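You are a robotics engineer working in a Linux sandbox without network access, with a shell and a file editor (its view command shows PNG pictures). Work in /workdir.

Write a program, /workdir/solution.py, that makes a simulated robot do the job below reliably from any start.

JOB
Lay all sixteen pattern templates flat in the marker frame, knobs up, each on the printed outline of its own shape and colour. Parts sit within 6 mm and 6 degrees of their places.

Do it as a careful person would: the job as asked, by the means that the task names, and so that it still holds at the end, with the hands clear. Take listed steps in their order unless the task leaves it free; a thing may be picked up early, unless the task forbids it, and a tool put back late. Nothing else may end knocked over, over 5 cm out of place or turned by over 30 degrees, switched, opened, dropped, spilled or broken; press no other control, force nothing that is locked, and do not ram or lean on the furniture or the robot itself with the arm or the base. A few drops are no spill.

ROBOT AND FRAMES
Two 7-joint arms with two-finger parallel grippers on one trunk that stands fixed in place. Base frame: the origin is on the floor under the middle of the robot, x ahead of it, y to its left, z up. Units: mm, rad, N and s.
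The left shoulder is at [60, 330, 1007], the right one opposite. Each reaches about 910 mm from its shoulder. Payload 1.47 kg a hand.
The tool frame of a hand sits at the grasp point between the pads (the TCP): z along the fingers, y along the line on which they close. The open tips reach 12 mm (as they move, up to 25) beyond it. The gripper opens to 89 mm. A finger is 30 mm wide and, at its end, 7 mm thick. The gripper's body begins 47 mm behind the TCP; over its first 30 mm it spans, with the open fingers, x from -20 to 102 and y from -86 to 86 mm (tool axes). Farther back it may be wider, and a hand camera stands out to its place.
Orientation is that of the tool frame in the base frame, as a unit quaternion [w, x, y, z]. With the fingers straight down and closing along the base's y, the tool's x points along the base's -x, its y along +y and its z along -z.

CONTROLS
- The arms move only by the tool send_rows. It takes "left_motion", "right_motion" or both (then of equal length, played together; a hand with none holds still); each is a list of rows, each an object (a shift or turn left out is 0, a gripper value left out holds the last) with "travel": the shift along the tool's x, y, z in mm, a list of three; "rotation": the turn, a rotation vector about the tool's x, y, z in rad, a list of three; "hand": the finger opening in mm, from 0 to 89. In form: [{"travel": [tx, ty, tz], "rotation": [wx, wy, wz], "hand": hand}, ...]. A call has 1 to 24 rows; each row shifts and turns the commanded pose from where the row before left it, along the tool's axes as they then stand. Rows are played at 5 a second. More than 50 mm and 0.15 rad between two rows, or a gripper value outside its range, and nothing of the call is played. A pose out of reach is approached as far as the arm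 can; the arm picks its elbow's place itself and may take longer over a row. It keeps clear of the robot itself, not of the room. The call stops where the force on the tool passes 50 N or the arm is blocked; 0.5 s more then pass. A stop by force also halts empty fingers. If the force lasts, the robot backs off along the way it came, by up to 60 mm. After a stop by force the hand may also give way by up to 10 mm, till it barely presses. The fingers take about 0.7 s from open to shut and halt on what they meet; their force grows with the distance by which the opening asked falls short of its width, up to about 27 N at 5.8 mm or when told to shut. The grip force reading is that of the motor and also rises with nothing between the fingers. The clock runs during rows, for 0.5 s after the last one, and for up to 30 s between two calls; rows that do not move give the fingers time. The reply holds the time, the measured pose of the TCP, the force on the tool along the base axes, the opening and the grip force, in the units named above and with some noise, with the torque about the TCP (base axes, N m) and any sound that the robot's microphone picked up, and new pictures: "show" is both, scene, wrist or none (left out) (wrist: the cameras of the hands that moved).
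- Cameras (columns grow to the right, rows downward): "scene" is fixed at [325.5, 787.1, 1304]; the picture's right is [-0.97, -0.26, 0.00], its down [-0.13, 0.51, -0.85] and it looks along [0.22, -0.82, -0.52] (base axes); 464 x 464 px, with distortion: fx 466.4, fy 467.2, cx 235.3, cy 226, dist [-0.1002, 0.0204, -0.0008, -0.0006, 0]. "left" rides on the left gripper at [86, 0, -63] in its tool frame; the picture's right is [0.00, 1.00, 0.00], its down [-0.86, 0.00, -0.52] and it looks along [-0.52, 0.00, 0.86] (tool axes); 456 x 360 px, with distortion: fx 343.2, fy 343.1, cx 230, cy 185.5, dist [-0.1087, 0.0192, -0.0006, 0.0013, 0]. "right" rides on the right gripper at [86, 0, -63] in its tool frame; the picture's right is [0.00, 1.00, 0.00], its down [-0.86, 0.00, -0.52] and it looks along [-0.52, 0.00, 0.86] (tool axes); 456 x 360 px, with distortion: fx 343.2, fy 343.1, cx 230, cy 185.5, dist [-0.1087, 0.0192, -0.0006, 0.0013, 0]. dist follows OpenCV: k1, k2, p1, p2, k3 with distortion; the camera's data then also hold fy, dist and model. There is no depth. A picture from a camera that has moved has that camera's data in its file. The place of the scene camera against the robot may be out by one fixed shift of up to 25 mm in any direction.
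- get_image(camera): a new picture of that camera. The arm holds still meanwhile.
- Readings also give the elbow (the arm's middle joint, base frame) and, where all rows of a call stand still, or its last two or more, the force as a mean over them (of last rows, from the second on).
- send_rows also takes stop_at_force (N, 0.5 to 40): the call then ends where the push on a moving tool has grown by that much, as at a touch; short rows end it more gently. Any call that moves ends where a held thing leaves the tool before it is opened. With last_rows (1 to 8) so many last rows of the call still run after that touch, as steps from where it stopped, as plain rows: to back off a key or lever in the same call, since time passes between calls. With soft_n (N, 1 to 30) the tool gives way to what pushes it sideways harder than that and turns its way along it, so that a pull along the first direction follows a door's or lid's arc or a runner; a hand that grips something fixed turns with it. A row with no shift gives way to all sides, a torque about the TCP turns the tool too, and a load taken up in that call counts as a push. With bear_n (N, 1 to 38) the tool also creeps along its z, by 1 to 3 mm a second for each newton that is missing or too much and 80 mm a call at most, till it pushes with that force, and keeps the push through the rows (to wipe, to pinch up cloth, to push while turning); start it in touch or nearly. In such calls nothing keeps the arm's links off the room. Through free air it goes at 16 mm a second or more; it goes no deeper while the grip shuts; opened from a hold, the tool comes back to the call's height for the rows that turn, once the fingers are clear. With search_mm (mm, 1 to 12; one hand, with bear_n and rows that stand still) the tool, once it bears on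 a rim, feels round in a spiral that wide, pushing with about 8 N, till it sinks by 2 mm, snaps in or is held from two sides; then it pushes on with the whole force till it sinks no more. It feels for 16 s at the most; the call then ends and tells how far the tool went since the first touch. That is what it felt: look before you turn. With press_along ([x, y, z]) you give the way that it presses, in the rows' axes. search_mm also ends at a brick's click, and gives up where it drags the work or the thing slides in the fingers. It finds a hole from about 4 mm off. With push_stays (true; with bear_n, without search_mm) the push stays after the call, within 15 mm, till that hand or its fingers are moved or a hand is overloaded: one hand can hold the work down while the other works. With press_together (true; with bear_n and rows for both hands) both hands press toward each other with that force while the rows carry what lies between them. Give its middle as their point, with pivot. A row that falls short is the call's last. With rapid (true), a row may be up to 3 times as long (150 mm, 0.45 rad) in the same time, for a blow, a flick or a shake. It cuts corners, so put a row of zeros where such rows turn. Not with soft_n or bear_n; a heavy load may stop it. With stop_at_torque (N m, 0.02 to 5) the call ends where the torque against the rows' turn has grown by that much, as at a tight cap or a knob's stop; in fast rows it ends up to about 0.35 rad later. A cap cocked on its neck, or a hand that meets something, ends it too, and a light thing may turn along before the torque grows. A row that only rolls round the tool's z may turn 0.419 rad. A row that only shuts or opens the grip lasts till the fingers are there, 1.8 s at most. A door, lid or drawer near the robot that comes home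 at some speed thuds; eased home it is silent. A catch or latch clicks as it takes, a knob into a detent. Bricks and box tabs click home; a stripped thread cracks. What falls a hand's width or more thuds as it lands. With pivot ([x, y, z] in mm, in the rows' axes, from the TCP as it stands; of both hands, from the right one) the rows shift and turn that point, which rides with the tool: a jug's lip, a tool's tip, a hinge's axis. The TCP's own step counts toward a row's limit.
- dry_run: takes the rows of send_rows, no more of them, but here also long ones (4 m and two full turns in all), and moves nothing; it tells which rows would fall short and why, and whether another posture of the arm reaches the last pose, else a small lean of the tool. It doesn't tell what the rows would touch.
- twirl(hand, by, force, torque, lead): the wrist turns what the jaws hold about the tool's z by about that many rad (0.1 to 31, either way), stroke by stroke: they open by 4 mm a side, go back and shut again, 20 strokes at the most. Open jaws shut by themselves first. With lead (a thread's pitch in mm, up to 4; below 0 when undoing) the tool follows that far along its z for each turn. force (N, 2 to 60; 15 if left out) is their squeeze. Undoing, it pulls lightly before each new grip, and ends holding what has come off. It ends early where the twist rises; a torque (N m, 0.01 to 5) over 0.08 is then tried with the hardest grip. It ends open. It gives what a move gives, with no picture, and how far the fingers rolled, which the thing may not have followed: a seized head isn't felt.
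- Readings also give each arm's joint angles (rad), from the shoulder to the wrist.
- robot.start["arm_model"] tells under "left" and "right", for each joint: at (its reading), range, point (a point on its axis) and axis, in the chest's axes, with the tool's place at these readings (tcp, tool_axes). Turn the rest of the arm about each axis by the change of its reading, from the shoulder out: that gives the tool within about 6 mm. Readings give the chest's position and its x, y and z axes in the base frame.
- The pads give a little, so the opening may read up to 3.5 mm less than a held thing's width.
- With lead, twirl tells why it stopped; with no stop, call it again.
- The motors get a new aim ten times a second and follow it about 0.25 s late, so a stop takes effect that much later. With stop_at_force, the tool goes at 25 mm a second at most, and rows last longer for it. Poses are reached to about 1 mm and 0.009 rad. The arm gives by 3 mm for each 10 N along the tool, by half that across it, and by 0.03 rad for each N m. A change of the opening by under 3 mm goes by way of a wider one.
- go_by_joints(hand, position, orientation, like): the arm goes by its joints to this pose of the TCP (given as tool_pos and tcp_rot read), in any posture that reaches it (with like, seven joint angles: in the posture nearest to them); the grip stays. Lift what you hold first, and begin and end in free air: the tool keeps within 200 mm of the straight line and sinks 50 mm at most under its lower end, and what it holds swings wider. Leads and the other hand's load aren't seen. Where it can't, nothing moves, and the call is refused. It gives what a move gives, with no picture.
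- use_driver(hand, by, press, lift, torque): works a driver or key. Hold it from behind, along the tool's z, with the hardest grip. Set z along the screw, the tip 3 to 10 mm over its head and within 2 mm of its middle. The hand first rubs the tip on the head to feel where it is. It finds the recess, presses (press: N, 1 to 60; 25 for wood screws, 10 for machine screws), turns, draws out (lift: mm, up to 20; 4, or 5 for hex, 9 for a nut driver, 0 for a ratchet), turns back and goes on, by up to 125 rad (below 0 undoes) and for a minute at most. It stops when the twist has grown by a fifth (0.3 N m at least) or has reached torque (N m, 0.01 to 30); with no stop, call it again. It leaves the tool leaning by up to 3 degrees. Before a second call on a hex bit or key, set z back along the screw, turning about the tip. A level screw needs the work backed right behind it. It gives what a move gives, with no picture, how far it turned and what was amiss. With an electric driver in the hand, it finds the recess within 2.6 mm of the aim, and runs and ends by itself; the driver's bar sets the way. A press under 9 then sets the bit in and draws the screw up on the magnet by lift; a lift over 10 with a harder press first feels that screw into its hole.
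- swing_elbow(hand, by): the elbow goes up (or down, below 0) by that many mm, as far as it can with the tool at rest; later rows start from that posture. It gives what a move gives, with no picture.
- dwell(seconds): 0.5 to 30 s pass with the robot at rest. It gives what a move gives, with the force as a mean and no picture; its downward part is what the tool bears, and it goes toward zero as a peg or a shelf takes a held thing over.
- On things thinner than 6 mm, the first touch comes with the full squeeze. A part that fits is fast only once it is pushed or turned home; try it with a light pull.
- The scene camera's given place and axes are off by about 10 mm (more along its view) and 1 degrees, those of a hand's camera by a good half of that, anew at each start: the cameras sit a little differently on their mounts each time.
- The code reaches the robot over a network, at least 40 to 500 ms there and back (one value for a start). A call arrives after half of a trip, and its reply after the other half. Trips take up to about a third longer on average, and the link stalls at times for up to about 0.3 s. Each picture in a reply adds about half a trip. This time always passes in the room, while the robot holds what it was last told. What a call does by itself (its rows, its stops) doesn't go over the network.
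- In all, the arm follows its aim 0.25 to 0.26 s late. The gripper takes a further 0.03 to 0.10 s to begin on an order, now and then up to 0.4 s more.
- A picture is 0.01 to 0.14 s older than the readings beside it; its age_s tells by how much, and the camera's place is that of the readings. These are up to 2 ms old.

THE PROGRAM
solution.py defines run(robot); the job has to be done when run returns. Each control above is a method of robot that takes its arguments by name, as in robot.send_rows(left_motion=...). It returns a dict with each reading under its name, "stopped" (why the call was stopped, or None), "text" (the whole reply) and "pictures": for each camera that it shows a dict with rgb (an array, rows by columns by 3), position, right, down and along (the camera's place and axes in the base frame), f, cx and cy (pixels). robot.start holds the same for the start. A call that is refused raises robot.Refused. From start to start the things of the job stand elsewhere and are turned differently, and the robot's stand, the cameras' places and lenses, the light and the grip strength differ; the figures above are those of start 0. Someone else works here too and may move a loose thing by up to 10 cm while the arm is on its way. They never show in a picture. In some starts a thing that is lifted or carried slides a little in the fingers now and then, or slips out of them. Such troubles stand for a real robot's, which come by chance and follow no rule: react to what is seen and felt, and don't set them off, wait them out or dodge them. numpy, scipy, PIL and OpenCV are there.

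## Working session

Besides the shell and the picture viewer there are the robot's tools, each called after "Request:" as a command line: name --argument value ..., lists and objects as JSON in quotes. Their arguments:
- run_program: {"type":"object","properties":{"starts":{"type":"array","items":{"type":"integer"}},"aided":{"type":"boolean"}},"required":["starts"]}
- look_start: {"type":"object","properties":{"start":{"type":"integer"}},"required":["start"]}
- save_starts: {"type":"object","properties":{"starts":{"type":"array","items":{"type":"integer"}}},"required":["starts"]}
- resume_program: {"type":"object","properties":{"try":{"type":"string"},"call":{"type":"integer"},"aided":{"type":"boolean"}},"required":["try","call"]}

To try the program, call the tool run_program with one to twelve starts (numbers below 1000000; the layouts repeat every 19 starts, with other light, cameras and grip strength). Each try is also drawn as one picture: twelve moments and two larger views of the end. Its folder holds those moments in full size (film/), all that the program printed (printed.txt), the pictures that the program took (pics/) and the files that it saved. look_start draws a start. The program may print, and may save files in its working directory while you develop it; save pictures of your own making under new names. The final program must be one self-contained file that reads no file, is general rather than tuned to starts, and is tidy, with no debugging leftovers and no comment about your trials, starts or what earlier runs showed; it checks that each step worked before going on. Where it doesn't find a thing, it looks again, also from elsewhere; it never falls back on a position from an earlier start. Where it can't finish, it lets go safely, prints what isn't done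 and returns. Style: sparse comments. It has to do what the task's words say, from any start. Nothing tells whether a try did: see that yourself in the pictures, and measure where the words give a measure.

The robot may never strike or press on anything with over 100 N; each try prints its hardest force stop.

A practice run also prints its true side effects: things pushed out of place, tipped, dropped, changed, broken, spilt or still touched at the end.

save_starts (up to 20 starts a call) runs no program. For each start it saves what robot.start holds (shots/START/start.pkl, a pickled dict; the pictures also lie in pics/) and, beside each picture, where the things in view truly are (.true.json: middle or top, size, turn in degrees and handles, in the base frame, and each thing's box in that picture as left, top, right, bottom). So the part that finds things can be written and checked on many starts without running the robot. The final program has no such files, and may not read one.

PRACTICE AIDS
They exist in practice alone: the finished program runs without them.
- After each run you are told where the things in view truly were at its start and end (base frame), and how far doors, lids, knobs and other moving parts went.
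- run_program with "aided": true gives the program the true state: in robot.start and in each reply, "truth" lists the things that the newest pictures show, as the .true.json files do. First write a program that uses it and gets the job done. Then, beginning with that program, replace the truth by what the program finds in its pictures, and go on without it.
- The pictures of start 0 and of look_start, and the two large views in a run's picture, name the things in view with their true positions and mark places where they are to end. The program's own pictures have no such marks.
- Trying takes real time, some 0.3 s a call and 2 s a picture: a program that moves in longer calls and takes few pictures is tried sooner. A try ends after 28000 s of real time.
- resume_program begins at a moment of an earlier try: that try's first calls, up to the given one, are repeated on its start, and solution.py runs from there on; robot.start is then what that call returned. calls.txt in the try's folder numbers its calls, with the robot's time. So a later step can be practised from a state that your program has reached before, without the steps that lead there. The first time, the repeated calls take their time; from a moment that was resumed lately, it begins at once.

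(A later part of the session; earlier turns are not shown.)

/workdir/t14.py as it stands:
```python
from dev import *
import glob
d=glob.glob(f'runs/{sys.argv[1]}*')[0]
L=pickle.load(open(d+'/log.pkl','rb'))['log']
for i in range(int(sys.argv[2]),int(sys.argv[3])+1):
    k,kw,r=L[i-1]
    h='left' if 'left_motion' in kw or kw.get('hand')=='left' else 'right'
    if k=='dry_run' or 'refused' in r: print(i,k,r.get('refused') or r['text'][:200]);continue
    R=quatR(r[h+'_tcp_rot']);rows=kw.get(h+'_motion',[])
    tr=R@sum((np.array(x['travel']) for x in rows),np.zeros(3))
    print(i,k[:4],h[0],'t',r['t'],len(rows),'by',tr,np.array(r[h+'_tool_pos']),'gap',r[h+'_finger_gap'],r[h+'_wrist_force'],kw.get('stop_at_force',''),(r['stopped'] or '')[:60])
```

Request:
run_program --starts '[1,3,4,6,7,9,10,11]'

```text
start 1: the program ran to its end; ended at 1056 s after 537 calls; force stops 0; side effects: none; picture: runs/012_start1/film.png
truly, at the start (base frame, mm): marker frame middle [504.0, -22.0, 758.0], turned -91.0 degrees; orange back template middle [682.0, 364.0, 763.0], turned 51.0 degrees; orange front template middle [634.0, -269.0, 763.0], turned -91.0 degrees; orange zip facing template middle [362.0, -497.0, 751.0], turned -34.0 degrees; orange band template middle [435.0, 185.0, 763.0], turned -1.0 degrees; teal zip facing template middle [335.0, 217.0, 751.0], turned -93.0 degrees; teal back template middle [652.0, -445.0, 763.0], turned -151.0 degrees; teal front template middle [700.0, 230.0, 761.0], turned -114.0 degrees; teal flap template middle [552.0, -260.0, 763.0], turned -91.0 degrees; teal band template middle [582.0, 219.0, 763.0], turned -91.0 degrees; orange gusset template middle [496.0, 261.0, 763.0], turned -91.0 degrees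; orange gusset template middle [474.0, -256.0, 763.0], turned -1.0 degrees; orange flap template middle [507.0, -513.0, 751.0], turned 93.0 degrees; teal gusset template middle [711.0, -174.0, 751.0], turned 8.0 degrees; teal gusset template middle [569.0, 367.0, 763.0], turned 5.0 degrees; orange tab template middle [498.0, 460.0, 751.0], turned 92.0 degrees
truly, at the end (base frame, mm): marker frame middle [504.0, -22.0, 758.0], turned -91.0 degrees; orange back template middle [567.0, 73.0, 771.0], turned -91.0 degrees; orange front template middle [490.0, 74.0, 771.0], turned 89.0 degrees; orange zip facing template middle [444.0, 75.0, 771.0], turned -91.0 degrees; orange band template middle [415.0, 76.0, 771.0], turned -91.0 degrees; teal zip facing template middle [597.0, -29.0, 771.0], turned -91.0 degrees; teal back template middle [549.0, -28.0, 771.0], turned 89.0 degrees; teal front template middle [486.0, -26.0, 771.0], turned -92.0 degrees; teal flap template middle [442.0, -25.0, 771.0], turned -91.0 degrees; teal band template middle [411.0, -24.0, 771.0], turned 89.0 degrees; orange gusset template middle [563.0, -144.0, 771.0], turned 89.0 degrees; orange gusset template middle [563.0, -105.0, 771.0], turned -91.0 degrees; orange flap template middle [495.0, -123.0, 771.0], turned -91.0 degrees; teal gusset template middle [434.0, -92.0, 771.0], turned -91.0 degrees; teal gusset template middle [434.0, -117.0, 771.0], turned 89.0 degrees; orange tab template middle [415.0, -153.0, 771.0], turned 89.0 degrees
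167   TROUBLE: stopped in row 9 (right hand): the held thing left the tool; the commanded pose is now the measured one
255   TROUBLE: the template did not go in
349   TROUBLE: the template was not seen in the fingers
All sixteen templates lie flat on their outlines.
537 calls real 928 s

start 3: the program crashed; ended at 306 s after 162 calls; force stops 0; side effects: none; picture: runs/012_start3/film.png
truly, at the start (base frame, mm): marker frame middle [511.0, -5.0, 758.0], turned -89.0 degrees; orange back template middle [675.0, 321.0, 763.0], turned 110.0 degrees; orange front template middle [699.0, -87.0, 763.0], turned -117.0 degrees; orange zip facing template middle [441.0, -466.0, 760.0], turned 118.0 degrees; orange band template middle [432.0, 461.0, 759.0], turned 85.0 degrees; teal zip facing template middle [519.0, 475.0, 758.0], turned -80.0 degrees; teal back template middle [644.0, -377.0, 763.0], turned -89.0 degrees; teal front template middle [705.0, 182.0, 759.0], turned 85.0 degrees; teal flap template middle [569.0, -242.0, 763.0], turned -89.0 degrees; teal band template middle [580.0, 304.0, 763.0], turned -75.0 degrees; orange gusset template middle [390.0, 277.0, 763.0], turned 67.0 degrees; orange gusset template middle [491.0, -240.0, 763.0], turned 1.0 degrees; orange flap template middle [558.0, -414.0, 763.0], turned -81.0 degrees; teal gusset template middle [395.0, -232.0, 763.0], turned -177.0 degrees; teal gusset template middle [367.0, 400.0, 763.0], turned 20.0 degrees; orange tab template middle [598.0, 469.0, 751.0], turned 148.0 degrees
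truly, at the end (base frame, mm): marker frame middle [511.0, -5.0, 758.0], turned -89.0 degrees; orange back template middle [570.0, 92.0, 771.0], turned -89.0 degrees; orange front template middle [494.0, 91.0, 771.0], turned 92.0 degrees; orange zip facing template middle [447.0, 90.0, 771.0], turned 91.0 degrees; orange band template middle [418.0, 89.0, 771.0], turned 91.0 degrees; teal zip facing template middle [519.0, 475.0, 758.0], turned -80.0 degrees; teal back template middle [644.0, -377.0, 763.0], turned -89.0 degrees; teal front template middle [705.0, 182.0, 759.0], turned 85.0 degrees; teal flap template middle [569.0, -242.0, 763.0], turned -89.0 degrees; teal band template middle [580.0, 304.0, 763.0], turned -75.0 degrees; orange gusset template middle [390.0, 277.0, 763.0], turned 67.0 degrees; orange gusset template middle [491.0, -240.0, 763.0], turned 1.0 degrees; orange flap template middle [558.0, -414.0, 763.0], turned -81.0 degrees; teal gusset template middle [395.0, -232.0, 763.0], turned -177.0 degrees; teal gusset template middle [367.0, 400.0, 763.0], turned 20.0 degrees; orange tab template middle [598.0, 469.0, 751.0], turned 148.0 degrees
154   TROUBLE: the arm fell short
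162 calls real 275 s
Traceback (most recent call last):
  File "solution.py", line 1753, in make
    self.check_place(piece, self.bench.take(arm, backed(piece.T @ move.grip)))
                            ~~~~~~~~~~~~~~~^^^^^^^^^^^^^^^^^^^^^^^^^^^^^^^^^^
  File "solution.py", line 1119, in take
    arm.travel(tool, self.room())
    ~~~~~~~~~~^^^^^^^^^^^^^^^^^^^
  File "solution.py", line 1030, in travel
    self.move(shifted(tool, UP * (end[2, 3] - tool[2, 3])), tool)
    ~~~~~~~~~^^^^^^^^^^^^^^^^^^^^^^^^^^^^^^^^^^^^^^^^^^^^^^^^^^^^
  File "solution.py", line 974, in move
    if not self.send(path[1:-1] + between(path[-2], path[-1], 14.0, 0.06) + [path[-1]], gap, **options):
           ~~~~~~~~~^^^^^^^^^^^^^^^^^^^^^^^^^^^^^^^^^^^^^^^^^^^^^^^^^^^^^^^^^^^^^^^^^^^^^^^^^^^^^^^^^^^
  File "solution.py", line 964, in send
    raise Retry("the arm fell short")
<run_path>.Retry: the arm fell short

During handling of the above exception, another exception occurred:

Traceback (most recent call last):
  File "solution.py", line 1856, in run
    try: _run(rec)
         ~~~~^^^^^
  File "solution.py", line 1809, in run
    job.work()
    ~~~~~~~~^^
  File "solution.py", line 1782, in work
    self.make(move)
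    ~~~~~~~~~^^^^^^
  File "solution.py", line 1766, in make
    self.recover(arm, piece)
    ~~~~~~~~~~~~^^^^^^^^^^^^
  File "solution.py", line 1747, in recover
    bench.update(bench.look_round(piece.T[:3, 3]))
    ~~~~~~~~~~~~^^^^^^^^^^^^^^^^^^^^^^^^^^^^^^^^^^
  File "solution.py", line 1291, in update
    if not self.track_frame(best_views(views[::-1], self.frame[:3, 3], 3)):
           ~~~~~~~~~~~~~~~~^^^^^^^^^^^^^^^^^^^^^^^^^^^^^^^^^^^^^^^^^^^^^^^
  File "solution.py", line 1230, in track_frame
    fit = fit_frame(views, self.frame, loose, spread, reaches, laid)
  File "solution.py", line 633, in fit_frame
    return Fit(T, measure, spread, reaches)
  File "solution.py", line 509, in __init__
    sigma = np.concatenate([m.sigma for m in marks])
ValueError: need at least one array to concatenate

start 4: the program ran to its end; ended at 857 s after 476 calls; force stops 0; side effects: none; picture: runs/012_start4/film.png
truly, at the start (base frame, mm): marker frame middle [615.0, -32.0, 758.0], turned -93.0 degrees; orange back template middle [632.0, 340.0, 763.0], turned 0.0 degrees; orange front template middle [644.0, -271.0, 763.0], turned -90.0 degrees; orange zip facing template middle [359.0, -122.0, 763.0], turned -61.0 degrees; orange band template middle [423.0, 145.0, 763.0], turned 177.0 degrees; teal zip facing template middle [399.0, 449.0, 758.0], turned -94.0 degrees; teal back template middle [613.0, -423.0, 763.0], turned -4.0 degrees; teal front template middle [488.0, 251.0, 763.0], turned -17.0 degrees; teal flap template middle [493.0, -362.0, 763.0], turned 38.0 degrees; teal band template middle [664.0, 201.0, 763.0], turned 128.0 degrees; orange gusset template middle [410.0, 19.0, 763.0], turned 158.0 degrees; orange gusset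 template middle [484.0, -259.0, 763.0], turned 0.0 degrees; orange flap template middle [486.0, -514.0, 751.0], turned 134.0 degrees; teal gusset template middle [723.0, -410.0, 751.0], turned -20.0 degrees; teal gusset template middle [570.0, 451.0, 751.0], turned 80.0 degrees; orange tab template middle [387.0, 305.0, 763.0], turned 70.0 degrees
truly, at the end (base frame, mm): marker frame middle [615.0, -33.0, 758.0], turned -93.0 degrees; orange back template middle [681.0, 59.0, 771.0], turned -93.0 degrees; orange front template middle [604.0, 64.0, 771.0], turned 87.0 degrees; orange zip facing template middle [558.0, 65.0, 771.0], turned 87.0 degrees; orange band template middle [529.0, 68.0, 771.0], turned -93.0 degrees; teal zip facing template middle [707.0, -44.0, 771.0], turned 87.0 degrees; teal back template middle [659.0, -39.0, 771.0], turned 87.0 degrees; teal front template middle [597.0, -36.0, 771.0], turned -93.0 degrees; teal flap template middle [553.0, -35.0, 771.0], turned -93.0 degrees; teal band template middle [522.0, -33.0, 771.0], turned 87.0 degrees; orange gusset template middle [669.0, -157.0, 771.0], turned 87.0 degrees; orange gusset template middle [671.0, -118.0, 771.0], turned -93.0 degrees; orange flap template middle [601.0, -134.0, 771.0], turned -92.0 degrees; teal gusset template middle [542.0, -100.0, 771.0], turned -93.0 degrees; teal gusset template middle [541.0, -126.0, 771.0], turned 87.0 degrees; orange tab template middle [520.0, -161.0, 771.0], turned 87.0 degrees
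167   TROUBLE: stopped in row 21 (right hand): the held thing left the tool; the commanded pose is now the measured one
All sixteen templates lie flat on their outlines.
476 calls real 768 s

start 6: the program ran to its end; ended at 798 s after 454 calls; force stops 0; side effects: none; picture: runs/012_start6/film.png
truly, at the start (base frame, mm): marker frame middle [560.0, 0.0, 758.0], turned 177.0 degrees; orange back template middle [647.0, 405.0, 763.0], turned 20.0 degrees; orange front template middle [624.0, -251.0, 763.0], turned -91.0 degrees; orange zip facing template middle [463.0, -388.0, 763.0], turned -26.0 degrees; orange band template middle [355.0, 227.0, 763.0], turned 137.0 degrees; teal zip facing template middle [351.0, 330.0, 763.0], turned 4.0 degrees; teal back template middle [657.0, -445.0, 763.0], turned -150.0 degrees; teal front template middle [645.0, 259.0, 763.0], turned -14.0 degrees; teal flap template middle [532.0, -189.0, 763.0], turned 61.0 degrees; teal band template middle [329.0, 450.0, 756.0], turned 76.0 degrees; orange gusset template middle [483.0, 278.0, 763.0], turned -91.0 degrees; orange gusset template middle [403.0, -207.0, 763.0], turned -107.0 degrees; orange flap template middle [528.0, -493.0, 757.0], turned -71.0 degrees; teal gusset template middle [442.0, -507.0, 751.0], turned -156.0 degrees; teal gusset template middle [630.0, 177.0, 763.0], turned 91.0 degrees; orange tab template middle [445.0, 450.0, 758.0], turned 114.0 degrees
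truly, at the end (base frame, mm): marker frame middle [560.0, 0.0, 758.0], turned 177.0 degrees; orange back template middle [652.0, -66.0, 771.0], turned 177.0 degrees; orange front template middle [656.0, 10.0, 771.0], turned -3.0 degrees; orange zip facing template middle [659.0, 56.0, 771.0], turned -3.0 degrees; orange band template middle [661.0, 85.0, 771.0], turned 177.0 degrees; teal zip facing template middle [550.0, -93.0, 771.0], turned 177.0 degrees; teal back template middle [553.0, -45.0, 771.0], turned -3.0 degrees; teal front template middle [555.0, 17.0, 771.0], turned 176.0 degrees; teal flap template middle [558.0, 62.0, 771.0], turned 177.0 degrees; teal band template middle [561.0, 93.0, 771.0], turned -3.0 degrees; orange gusset template middle [475.0, -57.0, 771.0], turned 177.0 degrees; orange gusset template middle [436.0, -55.0, 771.0], turned -3.0 degrees; orange flap template middle [459.0, 12.0, 771.0], turned 177.0 degrees; teal gusset template middle [492.0, 72.0, 771.0], turned 177.0 degrees; teal gusset template middle [467.0, 73.0, 771.0], turned -3.0 degrees; orange tab template middle [430.0, 58.0, 771.0], turned 177.0 degrees
166   TROUBLE: stopped in row 12 (right hand): the held thing left the tool; the commanded pose is now the measured one
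All sixteen templates lie flat on their outlines.
454 calls real 726 s

start 7: the program ran to its end; ended at 810 s after 461 calls; force stops 0; side effects: none; picture: runs/012_start7/film.png
truly, at the start (base frame, mm): marker frame middle [664.0, 12.0, 758.0], turned 7.0 degrees; orange back template middle [766.0, 386.0, 763.0], turned -162.0 degrees; orange front template middle [742.0, -215.0, 763.0], turned 106.0 degrees; orange zip facing template middle [503.0, -411.0, 763.0], turned -152.0 degrees; orange band template middle [474.0, 291.0, 763.0], turned -28.0 degrees; teal zip facing template middle [489.0, 451.0, 763.0], turned -169.0 degrees; teal back template middle [640.0, -352.0, 763.0], turned -84.0 degrees; teal front template middle [756.0, 261.0, 763.0], turned -91.0 degrees; teal flap template middle [659.0, -220.0, 763.0], turned -91.0 degrees; teal band template middle [656.0, 206.0, 763.0], turned -171.0 degrees; orange gusset template middle [604.0, 301.0, 763.0], turned -91.0 degrees; orange gusset template middle [581.0, -215.0, 763.0], turned -1.0 degrees; orange flap template middle [652.0, -456.0, 751.0], turned -164.0 degrees; teal gusset template middle [457.0, -295.0, 763.0], turned 140.0 degrees; teal gusset template middle [650.0, 400.0, 763.0], turned 169.0 degrees; orange tab template middle [610.0, 485.0, 751.0], turned 145.0 degrees
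truly, at the end (base frame, mm): marker frame middle [664.0, 12.0, 758.0], turned 7.0 degrees; orange back template middle [561.0, 61.0, 771.0], turned 7.0 degrees; orange front template middle [570.0, -15.0, 771.0], turned -173.0 degrees; orange zip facing template middle [576.0, -61.0, 771.0], turned -173.0 degrees; orange band template middle [580.0, -90.0, 771.0], turned -173.0 degrees; teal zip facing template middle [657.0, 105.0, 771.0], turned -173.0 degrees; teal back template middle [664.0, 57.0, 771.0], turned -173.0 degrees; teal front template middle [671.0, -5.0, 771.0], turned 7.0 degrees; teal flap template middle [676.0, -49.0, 771.0], turned 7.0 degrees; teal band template middle [680.0, -80.0, 771.0], turned 7.0 degrees; orange gusset template middle [776.0, 88.0, 771.0], turned -173.0 degrees; orange gusset template middle [737.0, 83.0, 771.0], turned 7.0 degrees; orange flap template middle [765.0, 17.0, 771.0], turned 7.0 degrees; teal gusset template middle [768.0, -44.0, 771.0], turned -173.0 degrees; teal gusset template middle [742.0, -47.0, 771.0], turned 7.0 degrees; orange tab template middle [806.0, -58.0, 771.0], turned -173.0 degrees
All sixteen templates lie flat on their outlines.
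461 calls real 720 s

start 9: the program ran to its end; ended at 1093 s after 559 calls; force stops 0; side effects: none; picture: runs/012_start9/film.png
truly, at the start (base frame, mm): marker frame middle [499.0, 18.0, 758.0], turned -89.0 degrees; orange back template middle [652.0, 479.0, 761.0], turned 153.0 degrees; orange front template middle [647.0, -393.0, 763.0], turned -80.0 degrees; orange zip facing template middle [480.0, -345.0, 763.0], turned -9.0 degrees; orange band template middle [727.0, 188.0, 751.0], turned 89.0 degrees; teal zip facing template middle [341.0, 263.0, 763.0], turned 103.0 degrees; teal back template middle [412.0, -476.0, 757.0], turned 67.0 degrees; teal front template middle [636.0, 265.0, 763.0], turned -89.0 degrees; teal flap template middle [670.0, -69.0, 763.0], turned 81.0 degrees; teal band template middle [367.0, 406.0, 763.0], turned -66.0 degrees; orange gusset template middle [466.0, 284.0, 763.0], turned -76.0 degrees; orange gusset template middle [662.0, -229.0, 763.0], turned -32.0 degrees; orange flap template middle [544.0, -473.0, 757.0], turned 67.0 degrees; teal gusset template middle [368.0, -226.0, 763.0], turned 18.0 degrees; teal gusset template middle [544.0, 452.0, 763.0], turned 14.0 degrees; orange tab template middle [557.0, 324.0, 763.0], turned -99.0 degrees
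truly, at the end (base frame, mm): marker frame middle [499.0, 18.0, 758.0], turned -89.0 degrees; orange back template middle [559.0, 115.0, 771.0], turned -89.0 degrees; orange front template middle [483.0, 114.0, 771.0], turned 91.0 degrees; orange zip facing template middle [436.0, 114.0, 771.0], turned 91.0 degrees; orange band template middle [407.0, 113.0, 771.0], turned 91.0 degrees; teal zip facing template middle [592.0, 15.0, 771.0], turned 91.0 degrees; teal back template middle [544.0, 13.0, 771.0], turned 91.0 degrees; teal front template middle [483.0, 13.0, 771.0], turned -89.0 degrees; teal flap template middle [438.0, 12.0, 771.0], turned -90.0 degrees; teal band template middle [407.0, 11.0, 771.0], turned -90.0 degrees; orange gusset template middle [561.0, -63.0, 771.0], turned -89.0 degrees; orange gusset template middle [562.0, -102.0, 771.0], turned 91.0 degrees; orange flap template middle [494.0, -82.0, 771.0], turned -89.0 degrees; teal gusset template middle [432.0, -80.0, 771.0], turned 91.0 degrees; teal gusset template middle [432.0, -54.0, 771.0], turned -89.0 degrees; orange tab template middle [451.0, -115.0, 771.0], turned -89.0 degrees
287   TROUBLE: the template did not go in
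341   TROUBLE: the template did not go in
All sixteen templates lie flat on their outlines.
559 calls real 956 s

start 10: the program ran to its end; ended at 819 s after 419 calls; force stops 0; side effects: none; picture: runs/012_start10/film.png
truly, at the start (base frame, mm): marker frame middle [553.0, -25.0, 758.0], turned -89.0 degrees; orange back template middle [689.0, 388.0, 763.0], turned -97.0 degrees; orange front template middle [722.0, -302.0, 763.0], turned 160.0 degrees; orange zip facing template middle [441.0, -375.0, 763.0], turned 173.0 degrees; orange band template middle [541.0, 411.0, 763.0], turned -173.0 degrees; teal zip facing template middle [424.0, 387.0, 763.0], turned -55.0 degrees; teal back template middle [702.0, -426.0, 763.0], turned 27.0 degrees; teal front template middle [740.0, 98.0, 762.0], turned 33.0 degrees; teal flap template middle [729.0, -140.0, 763.0], turned 87.0 degrees; teal band template middle [623.0, 218.0, 763.0], turned -89.0 degrees; orange gusset template middle [513.0, 233.0, 763.0], turned -52.0 degrees; orange gusset template middle [489.0, -261.0, 763.0], turned 95.0 degrees; orange flap template middle [561.0, -489.0, 751.0], turned 180.0 degrees; teal gusset template middle [605.0, -367.0, 763.0], turned 10.0 degrees; teal gusset template middle [701.0, 241.0, 763.0], turned 60.0 degrees; orange tab template middle [393.0, 252.0, 763.0], turned 161.0 degrees
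truly, at the end (base frame, mm): marker frame middle [553.0, -25.0, 758.0], turned -89.0 degrees; orange back template middle [613.0, 72.0, 771.0], turned -89.0 degrees; orange front template middle [537.0, 70.0, 771.0], turned 91.0 degrees; orange zip facing template middle [490.0, 70.0, 771.0], turned 91.0 degrees; orange band template middle [461.0, 69.0, 771.0], turned 91.0 degrees; teal zip facing template middle [646.0, -29.0, 771.0], turned -89.0 degrees; teal back template middle [598.0, -30.0, 771.0], turned 91.0 degrees; teal front template middle [536.0, -31.0, 771.0], turned -89.0 degrees; teal flap template middle [491.0, -31.0, 771.0], turned -89.0 degrees; teal band template middle [460.0, -31.0, 771.0], turned -89.0 degrees; orange gusset template middle [616.0, -145.0, 771.0], turned 91.0 degrees; orange gusset template middle [616.0, -106.0, 771.0], turned -89.0 degrees; orange flap template middle [548.0, -127.0, 771.0], turned -89.0 degrees; teal gusset template middle [486.0, -123.0, 771.0], turned 91.0 degrees; teal gusset template middle [486.0, -97.0, 771.0], turned -89.0 degrees; orange tab template middle [468.0, -160.0, 771.0], turned 91.0 degrees
All sixteen templates lie flat on their outlines.
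419 calls real 716 s

start 11: the program crashed; ended at 972 s after 562 calls; force stops 0; side effects: none; picture: runs/012_start11/film.png
truly, at the start (base frame, mm): marker frame middle [506.0, -12.0, 758.0], turned -91.0 degrees; orange back template middle [614.0, 388.0, 763.0], turned 87.0 degrees; orange front template middle [654.0, -260.0, 763.0], turned 40.0 degrees; orange zip facing template middle [364.0, -262.0, 763.0], turned 4.0 degrees; orange band template middle [384.0, 226.0, 763.0], turned -30.0 degrees; teal zip facing template middle [397.0, 360.0, 763.0], turned -91.0 degrees; teal back template middle [649.0, -425.0, 763.0], turned -149.0 degrees; teal front template middle [630.0, 261.0, 763.0], turned -68.0 degrees; teal flap template middle [554.0, -251.0, 763.0], turned -91.0 degrees; teal band template middle [711.0, 13.0, 758.0], turned -51.0 degrees; orange gusset template middle [498.0, 270.0, 763.0], turned -91.0 degrees; orange gusset template middle [476.0, -247.0, 763.0], turned -1.0 degrees; orange flap template middle [510.0, -438.0, 763.0], turned -111.0 degrees; teal gusset template middle [349.0, -346.0, 763.0], turned 58.0 degrees; teal gusset template middle [519.0, 390.0, 763.0], turned -177.0 degrees; orange tab template middle [437.0, 455.0, 756.0], turned 146.0 degrees
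truly, at the end (base frame, mm): marker frame middle [506.0, -12.0, 758.0], turned -91.0 degrees; orange back template middle [569.0, 83.0, 771.0], turned -91.0 degrees; orange front template middle [492.0, 84.0, 771.0], turned 89.0 degrees; orange zip facing template middle [446.0, 85.0, 771.0], turned -91.0 degrees; orange band template middle [417.0, 86.0, 771.0], turned -91.0 degrees; teal zip facing template middle [557.0, 54.0, 776.0], turned 119.0 degrees; teal back template middle [517.0, 222.0, 763.0], turned 179.0 degrees; teal front template middle [630.0, 261.0, 763.0], turned -68.0 degrees; teal flap template middle [446.0, -16.0, 771.0], turned -92.0 degrees; teal band template middle [415.0, -16.0, 771.0], turned 89.0 degrees; orange gusset template middle [566.0, -95.0, 771.0], turned -91.0 degrees; orange gusset template middle [565.0, -134.0, 771.0], turned 89.0 degrees; orange flap template middle [497.0, -113.0, 771.0], turned -91.0 degrees; teal gusset template middle [436.0, -81.0, 771.0], turned -91.0 degrees; teal gusset template middle [436.0, -108.0, 771.0], turned 89.0 degrees; orange tab template middle [454.0, -144.0, 771.0], turned -91.0 degrees
335   TROUBLE: stopped in row 8 (left hand): the held thing left the tool; the commanded pose is now the measured one
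343 SWEEP
393 SWEEP
545   TROUBLE: the template did not go in
562 calls real 886 s
Traceback (most recent call last):
  File "solution.py", line 1758, in make
    self.lay(arm, piece, move.slot, move.turn)
    ~~~~~~~~^^^^^^^^^^^^^^^^^^^^^^^^^^^^^^^^^^
  File "solution.py", line 1686, in lay
    raise Retry("the template did not go in")
<run_path>.Retry: the template did not go in

During handling of the above exception, another exception occurred:

Traceback (most recent call last):
  File "solution.py", line 1856, in run
    try: _run(rec)
         ~~~~^^^^^
  File "solution.py", line 1809, in run
    job.work()
    ~~~~~~~~^^
  File "solution.py", line 1782, in work
    self.make(move)
    ~~~~~~~~~^^^^^^
  File "solution.py", line 1766, in make
    self.recover(arm, piece)
    ~~~~~~~~~~~~^^^^^^^^^^^^
  File "solution.py", line 1747, in recover
    bench.update(bench.look_round(piece.T[:3, 3]))
    ~~~~~~~~~~~~^^^^^^^^^^^^^^^^^^^^^^^^^^^^^^^^^^
  File "solution.py", line 1291, in update
    if not self.track_frame(best_views(views[::-1], self.frame[:3, 3], 3)):
           ~~~~~~~~~~~~~~~~^^^^^^^^^^^^^^^^^^^^^^^^^^^^^^^^^^^^^^^^^^^^^^^
  File "solution.py", line 1230, in track_frame
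    fit = fit_frame(views, self.frame, loose, spread, reaches, laid)
  File "solution.py", line 633, in fit_frame
    return Fit(T, measure, spread, reaches)
  File "solution.py", line 509, in __init__
    sigma = np.concatenate([m.sigma for m in marks])
ValueError: need at least one array to concatenate
```

```bash
cd /workdir; python lg.py 012_start3; python lg.py 012_start11
```

```text
== runs/012_start3 ['real 275 s cpu 21']
31 calibration [511.25  -4.94 760.44] 0.25 [4, 5]
found 16
108 orange zip facing right slot 2 lean 20.0 cost 0.3
     121 grip 42 63 0 [0.07 0.12 0.03] [ 0.02 -0.01 -0.01]
     121 grip 42 63 0 [0.13 0.13 0.07] [ 0.05 -0.4 0.06]
128 orange front left slot 3 lean 50.0 cost 4.42
151 orange gusset left slot 4 lean 10.0 cost 0.0
     154 TROUBLE: the arm fell short
== runs/012_start11 ['real 886 s cpu 43']
31 calibration [505.98 -12.13 759.87] 0.21 [3, 3]
found 16
154 orange gusset right slot 4 lean 10.0 cost 0.0
     169 down [0.08 0.29 0.88] [ 0.15 -0.03 -0.23] [-0.3 -0.4 -0.5]
176 orange gusset right slot 5 lean 20.0 cost 0.0
     193 blocked [ 0.21 -0.28 5.73] [-0.05 -0.02 0.2 ] [0.8 0.4 0.1]
     195 grip 1 63 0 [-0.06 -0.02 -0. ] [ 0. -0. 0.01]
     195 grip 61 64 0 [-0.36 -0.06 -5.36] [0.1 0.4 0.07]
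204 orange tab right slot 6 lean 10.0 cost 0.02
     215 grip 14 19 0 [0.05 0.03 0.01] [-0. 0. -0.01]
     215 grip 16 20 0 [-0.28 0.12 1.16] [-0. -1.75 0.06]
222 orange tab left slot 7 lean 10.0 cost 0.3
     235 grip 18 25 0 [-0.03 -0.03 0. ] [ 0. 0. -0.01]
     235 grip 22 24 0 [-1.06 -0.06 1.28] [-0.02 0.07 -0.55]
     238 down [0.02 0.09 1.16] [-0.03 -0.04 0.16] [-0.5 -0.4 1.2]
263 teal gusset right slot 9 lean 20.0 cost 0.3
     277 grip 23 50 0 [-0.08 -0.18 0.01] [-0. -0. 0.01]
     277 grip 38 51 0 [-0.97 0.53 2.2 ] [-0.01 -1.63 0.41]
     282 blocked [ 0.1 -0.13 2.07] [0.02 0.22 0.01] [ 0.1 -0.7 -0.2]
     284 grip 39 51 0 [0.15 0.09 0.01] [-0.01 -0. 0.08]
     284 grip 38 51 0 [ 0.81 -0.44 -1.47] [-0.07 -0.16 0.03]
     290 blocked [-0.32 -0.8 2.23] [ 0.05 -0.18 0.05] [-0.4 0.3 0. ]
     292 grip 37 51 0 [0.05 0.06 0. ] [-0. -0. 0.04]
     292 grip 39 52 0 [0.08 0.17 0.56] [-0.01 -2.62 0.17]
     297 down [ 0.35 -0.53 1.72] [ 0.17 -0.06 -0.2 ] [0.7 0. 0.5]
323 teal zip facing left slot 11 lean 10.0 cost 0.3
     335 STOPPED stopped in row 8 (left hand): the held thing left the tool; the commanded pose is now the measured one
     335 TROUBLE: stopped in row 8 (left hand): the held thing left the tool; the commanded pose is now the measured one
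     343 laid orange gusset [1.96 1.11 0.66] 0.15 96 96
     343 SWEEP
     393 SWEEP
442 teal band left slot [460.75 -10.92 759.87] lean 60.0 cost 7.0
     449 hold 18 29 [0.38 0.39 0.11] [ 0.02 0.57 -0.09]
     456 set down [ 0.2 -0.68 -0.07]
     459 place 74 77 0.95 [-0.13 -1.92 0.06] 0.82
503 teal back right slot 14 lean 10.0 cost 0.0
     522 blocked [-0.85 0.25 4.96] [ 0.14 -0.2 0.24] [0.6 0. 0.3]
     524 grip 40 81 3 [ 0.01 0.03 -0. ] [-0. -0.01 -0. ]
     524 grip 69 79 3 [ 1.19 -0.04 0.62] [ 0.17 -6.16 -0.18]
     528 blocked [-0.8 0.8 8.28] [0.14 0.01 0.05] [-0.1 0.3 0.8]
     530 grip 58 79 3 [ 0.1 0.02 -0.01] [ 0. -0.02 0.04]
     530 grip 67 79 3 [0.58 0.07 0.21] [ 0.15 -2.92 0.11]
     536 blocked [ 1.01 -0.09 6.94] [0.23 0.29 0.11] [-0.3 -0.9 1.9]
     538 grip 58 79 3 [ 0. 0.05 -0.01] [ 0. -0.03 0.01]
     538 grip 68 79 3 [0.43 0.07 0.15] [ 0.16 -2.67 -0.01]
     544 blocked [-1.09 0.38 7.86] [0.14 0.06 0.17] [0.8 0.4 1.7]
     545 TROUBLE: the template did not go in
     550 set down [ 0.13 -0.33 0.56]
```

```bash
cd /workdir; python t14.py 012_start3 149 162; grep -n -A14 "^151 orange" runs/012_start3/log.txt | tail -12; echo; python t14.py 012_start11 328 345;  python t14.py 012_start11 550 562; sed -n '/^323 teal/,/^442/p' runs/012_start11/log.txt | sed 's/  */ /g'
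```

```text
149 send l t 280.7 3 by [0. 0. 0.] [499.9  97.7 795.2] gap 20.2 [0.3, -0.2, 0.5]  
150 send l t 282.4 6 by [36.94 38.61 45.22] [537.  136.3 841.5] gap 20.2 [-0.6, -0.7, -0.2]  
151 send l t 283.4 1 by [0. 0. 0.] [537.  136.2 841.5] gap 27.6 [-0.6, 0.9, 0.1]  
152 send l t 286.9 10 by [-86.42  -1.04 159.8 ] [ 449.9  136.8 1000.2] gap 27.6 [0.2, 0.3, 0.0]  
153 go_b l t 289.7 0 by [0. 0. 0.] [ 450.5 -229.5 1001. ] gap 27.6 [-0.3, 0.2, 0.4]  
154 send l t 290.7 9 by [  44.      0.45 -144.42] [ 479.8 -228.5  999.5] gap 27.6 [-0.5, 0.4, -0.1]  
155 send l t 291.8 3 by [0. 0. 0.] [ 479.8 -227.8  999.6] gap 27.6 [0.6, 0.0, 0.5]  
156 go_b l t 295.1 0 by [0. 0. 0.] [ 299.5  470.3 1000.2] gap 27.6 [0.0, 0.0, -0.3]  
157 go_b r t 296.9 0 by [0. 0. 0.] [ 432.  -255.1  978.6] gap 27.5 [-0.4, 0.5, 0.5]  
158 send r t 297.6 1 by [0. 0. 0.] [ 431.7 -255.1  978.5] gap 27.5 [0.0, 0.0, 0.1]  
159 go_b r t 300.1 0 by [0. 0. 0.] [ 485.8 -202.2  981.5] gap 27.5 [-0.4, -0.4, 0.3]  
160 send r t 300.8 1 by [0. 0. 0.] [ 485.5 -202.3  981.4] gap 27.5 [0.1, 0.3, 0.2]  
161 go_b r t 304.9 0 by [0. 0. 0.] [ 501.2 -283.7  981.8] gap 27.5 [0.4, -0.2, 0.4]  
162 send r t 305.7 1 by [0. 0. 0.] [ 501.4 -283.5  982. ] gap 27.5 [-0.8, 0.6, 0.2]  
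71:151 orange gusset left slot 4 lean 10.0 cost 0.0
72-154   TROUBLE: the arm fell short
73-155   looking round [ 486.21 -243.69  752.44]
74-real 275 s cpu 21

328 send l t 578.6 5 by [ -4.62   4.72 -37.41] [403.8 353.1 817.9] gap 27.6 [-0.8, -0.8, 0.6]  
329 send l t 580.9 8 by [ -3.14   3.32 -25.6 ] [400.4 356.5 792.1] gap 27.6 [-0.3, 0.4, 0.1] 3.0 
330 send l t 582.3 4 by [-0.73  0.77 -5.91] [399.4 357.4 785.6] gap 27.6 [-0.7, 0.0, 0.1] 3.0 
331 send l t 583.8 3 by [0. 0. 0.] [399.5 357.3 785.7] gap 13.6 [-0.8, -0.6, 0.1]  
332 send l t 585.7 5 by [-3.96 -0.06 39.41] [395.5 357.1 826. ] gap 13.6 [-0.1, -0.5, 0.5]  
333 dry_run every row is in reach
334 send l t 591.3 24 by [-164.61 -183.75   15.49] [544.   79.7 828.8] gap 13.6 [-0.1, -0.2, 0.0]  
335 send l t 593.4 10 by [  21.89 -104.1    -1.97] [584.5   4.  825.2] gap 0.1 [-1.0, 0.4, -1.3]  stopped in row 8 (left hand): the held thing left the tool; 
336 send l t 595.1 3 by [0. 0. 0.] [584.7   5.2 825.4] gap 27.7 [0.6, 0.8, -0.3]  
337 send l t 596.7 5 by [-6.05  6.15 54.32] [577.4  10.5 880.4] gap 27.7 [0.6, -0.4, 0.0]  
338 go_b l t 598.2 0 by [0. 0. 0.] [538.9  31.6 978.4] gap 27.7 [1.0, 0.2, 0.2]  
339 send l t 599.0 1 by [0. 0. 0.] [539.2  31.2 978.2] gap 27.7 [0.6, -0.1, 0.4]  
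340 go_b l t 601.6 0 by [0. 0. 0.] [614.2  32.5 981.2] gap 27.7 [0.5, -0.4, 0.3]  
341 send l t 602.4 1 by [0. 0. 0.] [614.3  32.6 981.3] gap 27.7 [-0.1, -1.5, -1.0]  
342 go_b l t 606.5 0 by [0. 0. 0.] [570.3 -36.9 981.2] gap 27.7 [0.5, -0.4, 0.2]  
343 send l t 607.4 1 by [0. 0. 0.] [570.7 -37.4 981.3] gap 27.7 [0.1, 0.0, -0.4]  
344 go_b l t 610.9 0 by [0. 0. 0.] [578.4  99.4 998.4] gap 27.7 [-0.3, 0.1, -1.0]  
345 send l t 611.7 1 by [0. 0. 0.] [578.3  99.2 998.4] gap 27.7 [-0.1, -0.8, -0.7]  
550 send r t 951.4 10 by [ -0.07   0.01 -13.  ] [510.7 220.6 785.9] gap 14.0 [-0.8, 0.4, -0.1] 3.0 stopped in row 6 (right hand): the force on the tool changed
551 send r t 952.9 3 by [0. 0. 0.] [510.7 220.6 786. ] gap 27.6 [0.3, 0.3, 0.0]  
552 send r t 954.7 6 by [-19.28  -0.24  67.29] [491.2 220.  852.4] gap 27.6 [-0.1, -0.1, 0.3]  
553 send r t 955.5 1 by [0. 0. 0.] [491.2 220.1 852.4] gap 27.6 [0.4, -0.2, 1.2]  
554 send r t 956.9 3 by [0. 0. 0.] [491.2 220.  852.4] gap 27.6 [0.4, 0.9, 1.0]  
555 send r t 958.1 3 by [-0.    0.    6.67] [490.9 219.6 858.8] gap 27.6 [0.1, -0.7, -0.3]  
556 go_b r t 960.8 0 by [0. 0. 0.] [ 299.6 -470.2  999.9] gap 27.6 [0.7, -0.3, -0.4]  
557 go_b l t 962.8 0 by [0. 0. 0.] [462.7 233.8 977.8] gap 27.6 [0.0, -0.6, 0.1]  
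558 send l t 963.6 1 by [0. 0. 0.] [462.7 233.8 977.8] gap 27.6 [0.5, -0.8, -0.4]  
559 go_b l t 966.2 0 by [0. 0. 0.] [533.9 258.8 981.6] gap 27.6 [-0.3, 0.6, 1.2]  
560 send l t 967.0 1 by [0. 0. 0.] [533.7 258.6 981.1] gap 27.6 [-0.6, -1.4, 0.5]  
561 go_b l t 971.2 0 by [0. 0. 0.] [514.5 179.2 981.7] gap 27.6 [0.4, 0.6, -0.8]  
562 send l t 972.1 1 by [0. 0. 0.] [514.4 178.9 981.8] gap 27.6 [0.5, -0.4, -0.4]  
323 teal zip facing left slot 11 lean 10.0 cost 0.3
327 place 275 279 0.95 [-0.01 -0.13 0.01] 0.29
331 gripped 13.6 [ 0.53 -0.12 0.79]
331 hold 40 43 [-0.09 0.08 -0. ] [ 0.01 0. -0.01]
335 STOPPED stopped in row 8 (left hand): the held thing left the tool; the commanded pose is now the measured one
335 TROUBLE: stopped in row 8 (left hand): the held thing left the tool; the commanded pose is now the measured one
337 looking round [586.34 1.56 791.3 ]
343 frame 960 978 [-0.15 0.28] -0.02
343 laid orange front [-0.71 -0.99 -0.26] 0.89 130 131
343 laid orange gusset [1.96 1.11 0.66] 0.15 96 96
343 laid orange flap [-1.5 -0.41 -0.2 ] 0.27 118 118
343 laid orange zip facing [-1.04 -1.64 -0.31] 0.61 63 66
343 laid orange band [-1.36 -1.14 -0.41] 0.24 62 62
343 laid teal gusset [ 1.25 -0.74 0.19] 0.38 102 102
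343 SWEEP
393 frame 2067 2132 [ 0.11 -0.07] 0.01
393 laid orange front [-0.75 -1.11 -0.01] 0.32 206 208
393 laid orange back [ 0.97 -0.98 -0.09] 0.3 225 275
393 laid orange gusset [-0.88 -1.21 -0.25] 0.06 88 88
393 laid orange gusset [ 1.87 1.02 -0.14] 0.08 192 192
393 laid orange flap [-1.31 -0.35 -0.07] 0.21 194 194
393 laid orange tab [-1.08 0.58 -0.22] 0.4 117 117
393 laid orange tab [ 1.05 -0.86 -0.29] 0.25 108 108
393 laid orange zip facing [-0.99 -1.61 0.05] 0.14 129 129
393 laid orange band [-1.12 -0.93 -0.02] 0.08 131 131
393 laid teal gusset [ 0.77 -0.92 0.39] 0.99 203 206
393 laid teal gusset [-2.04 1.01 -0.16] 0.44 116 116
393 SWEEP
442 frame 1966 2031 [ 0. -0.09] 0.01
```

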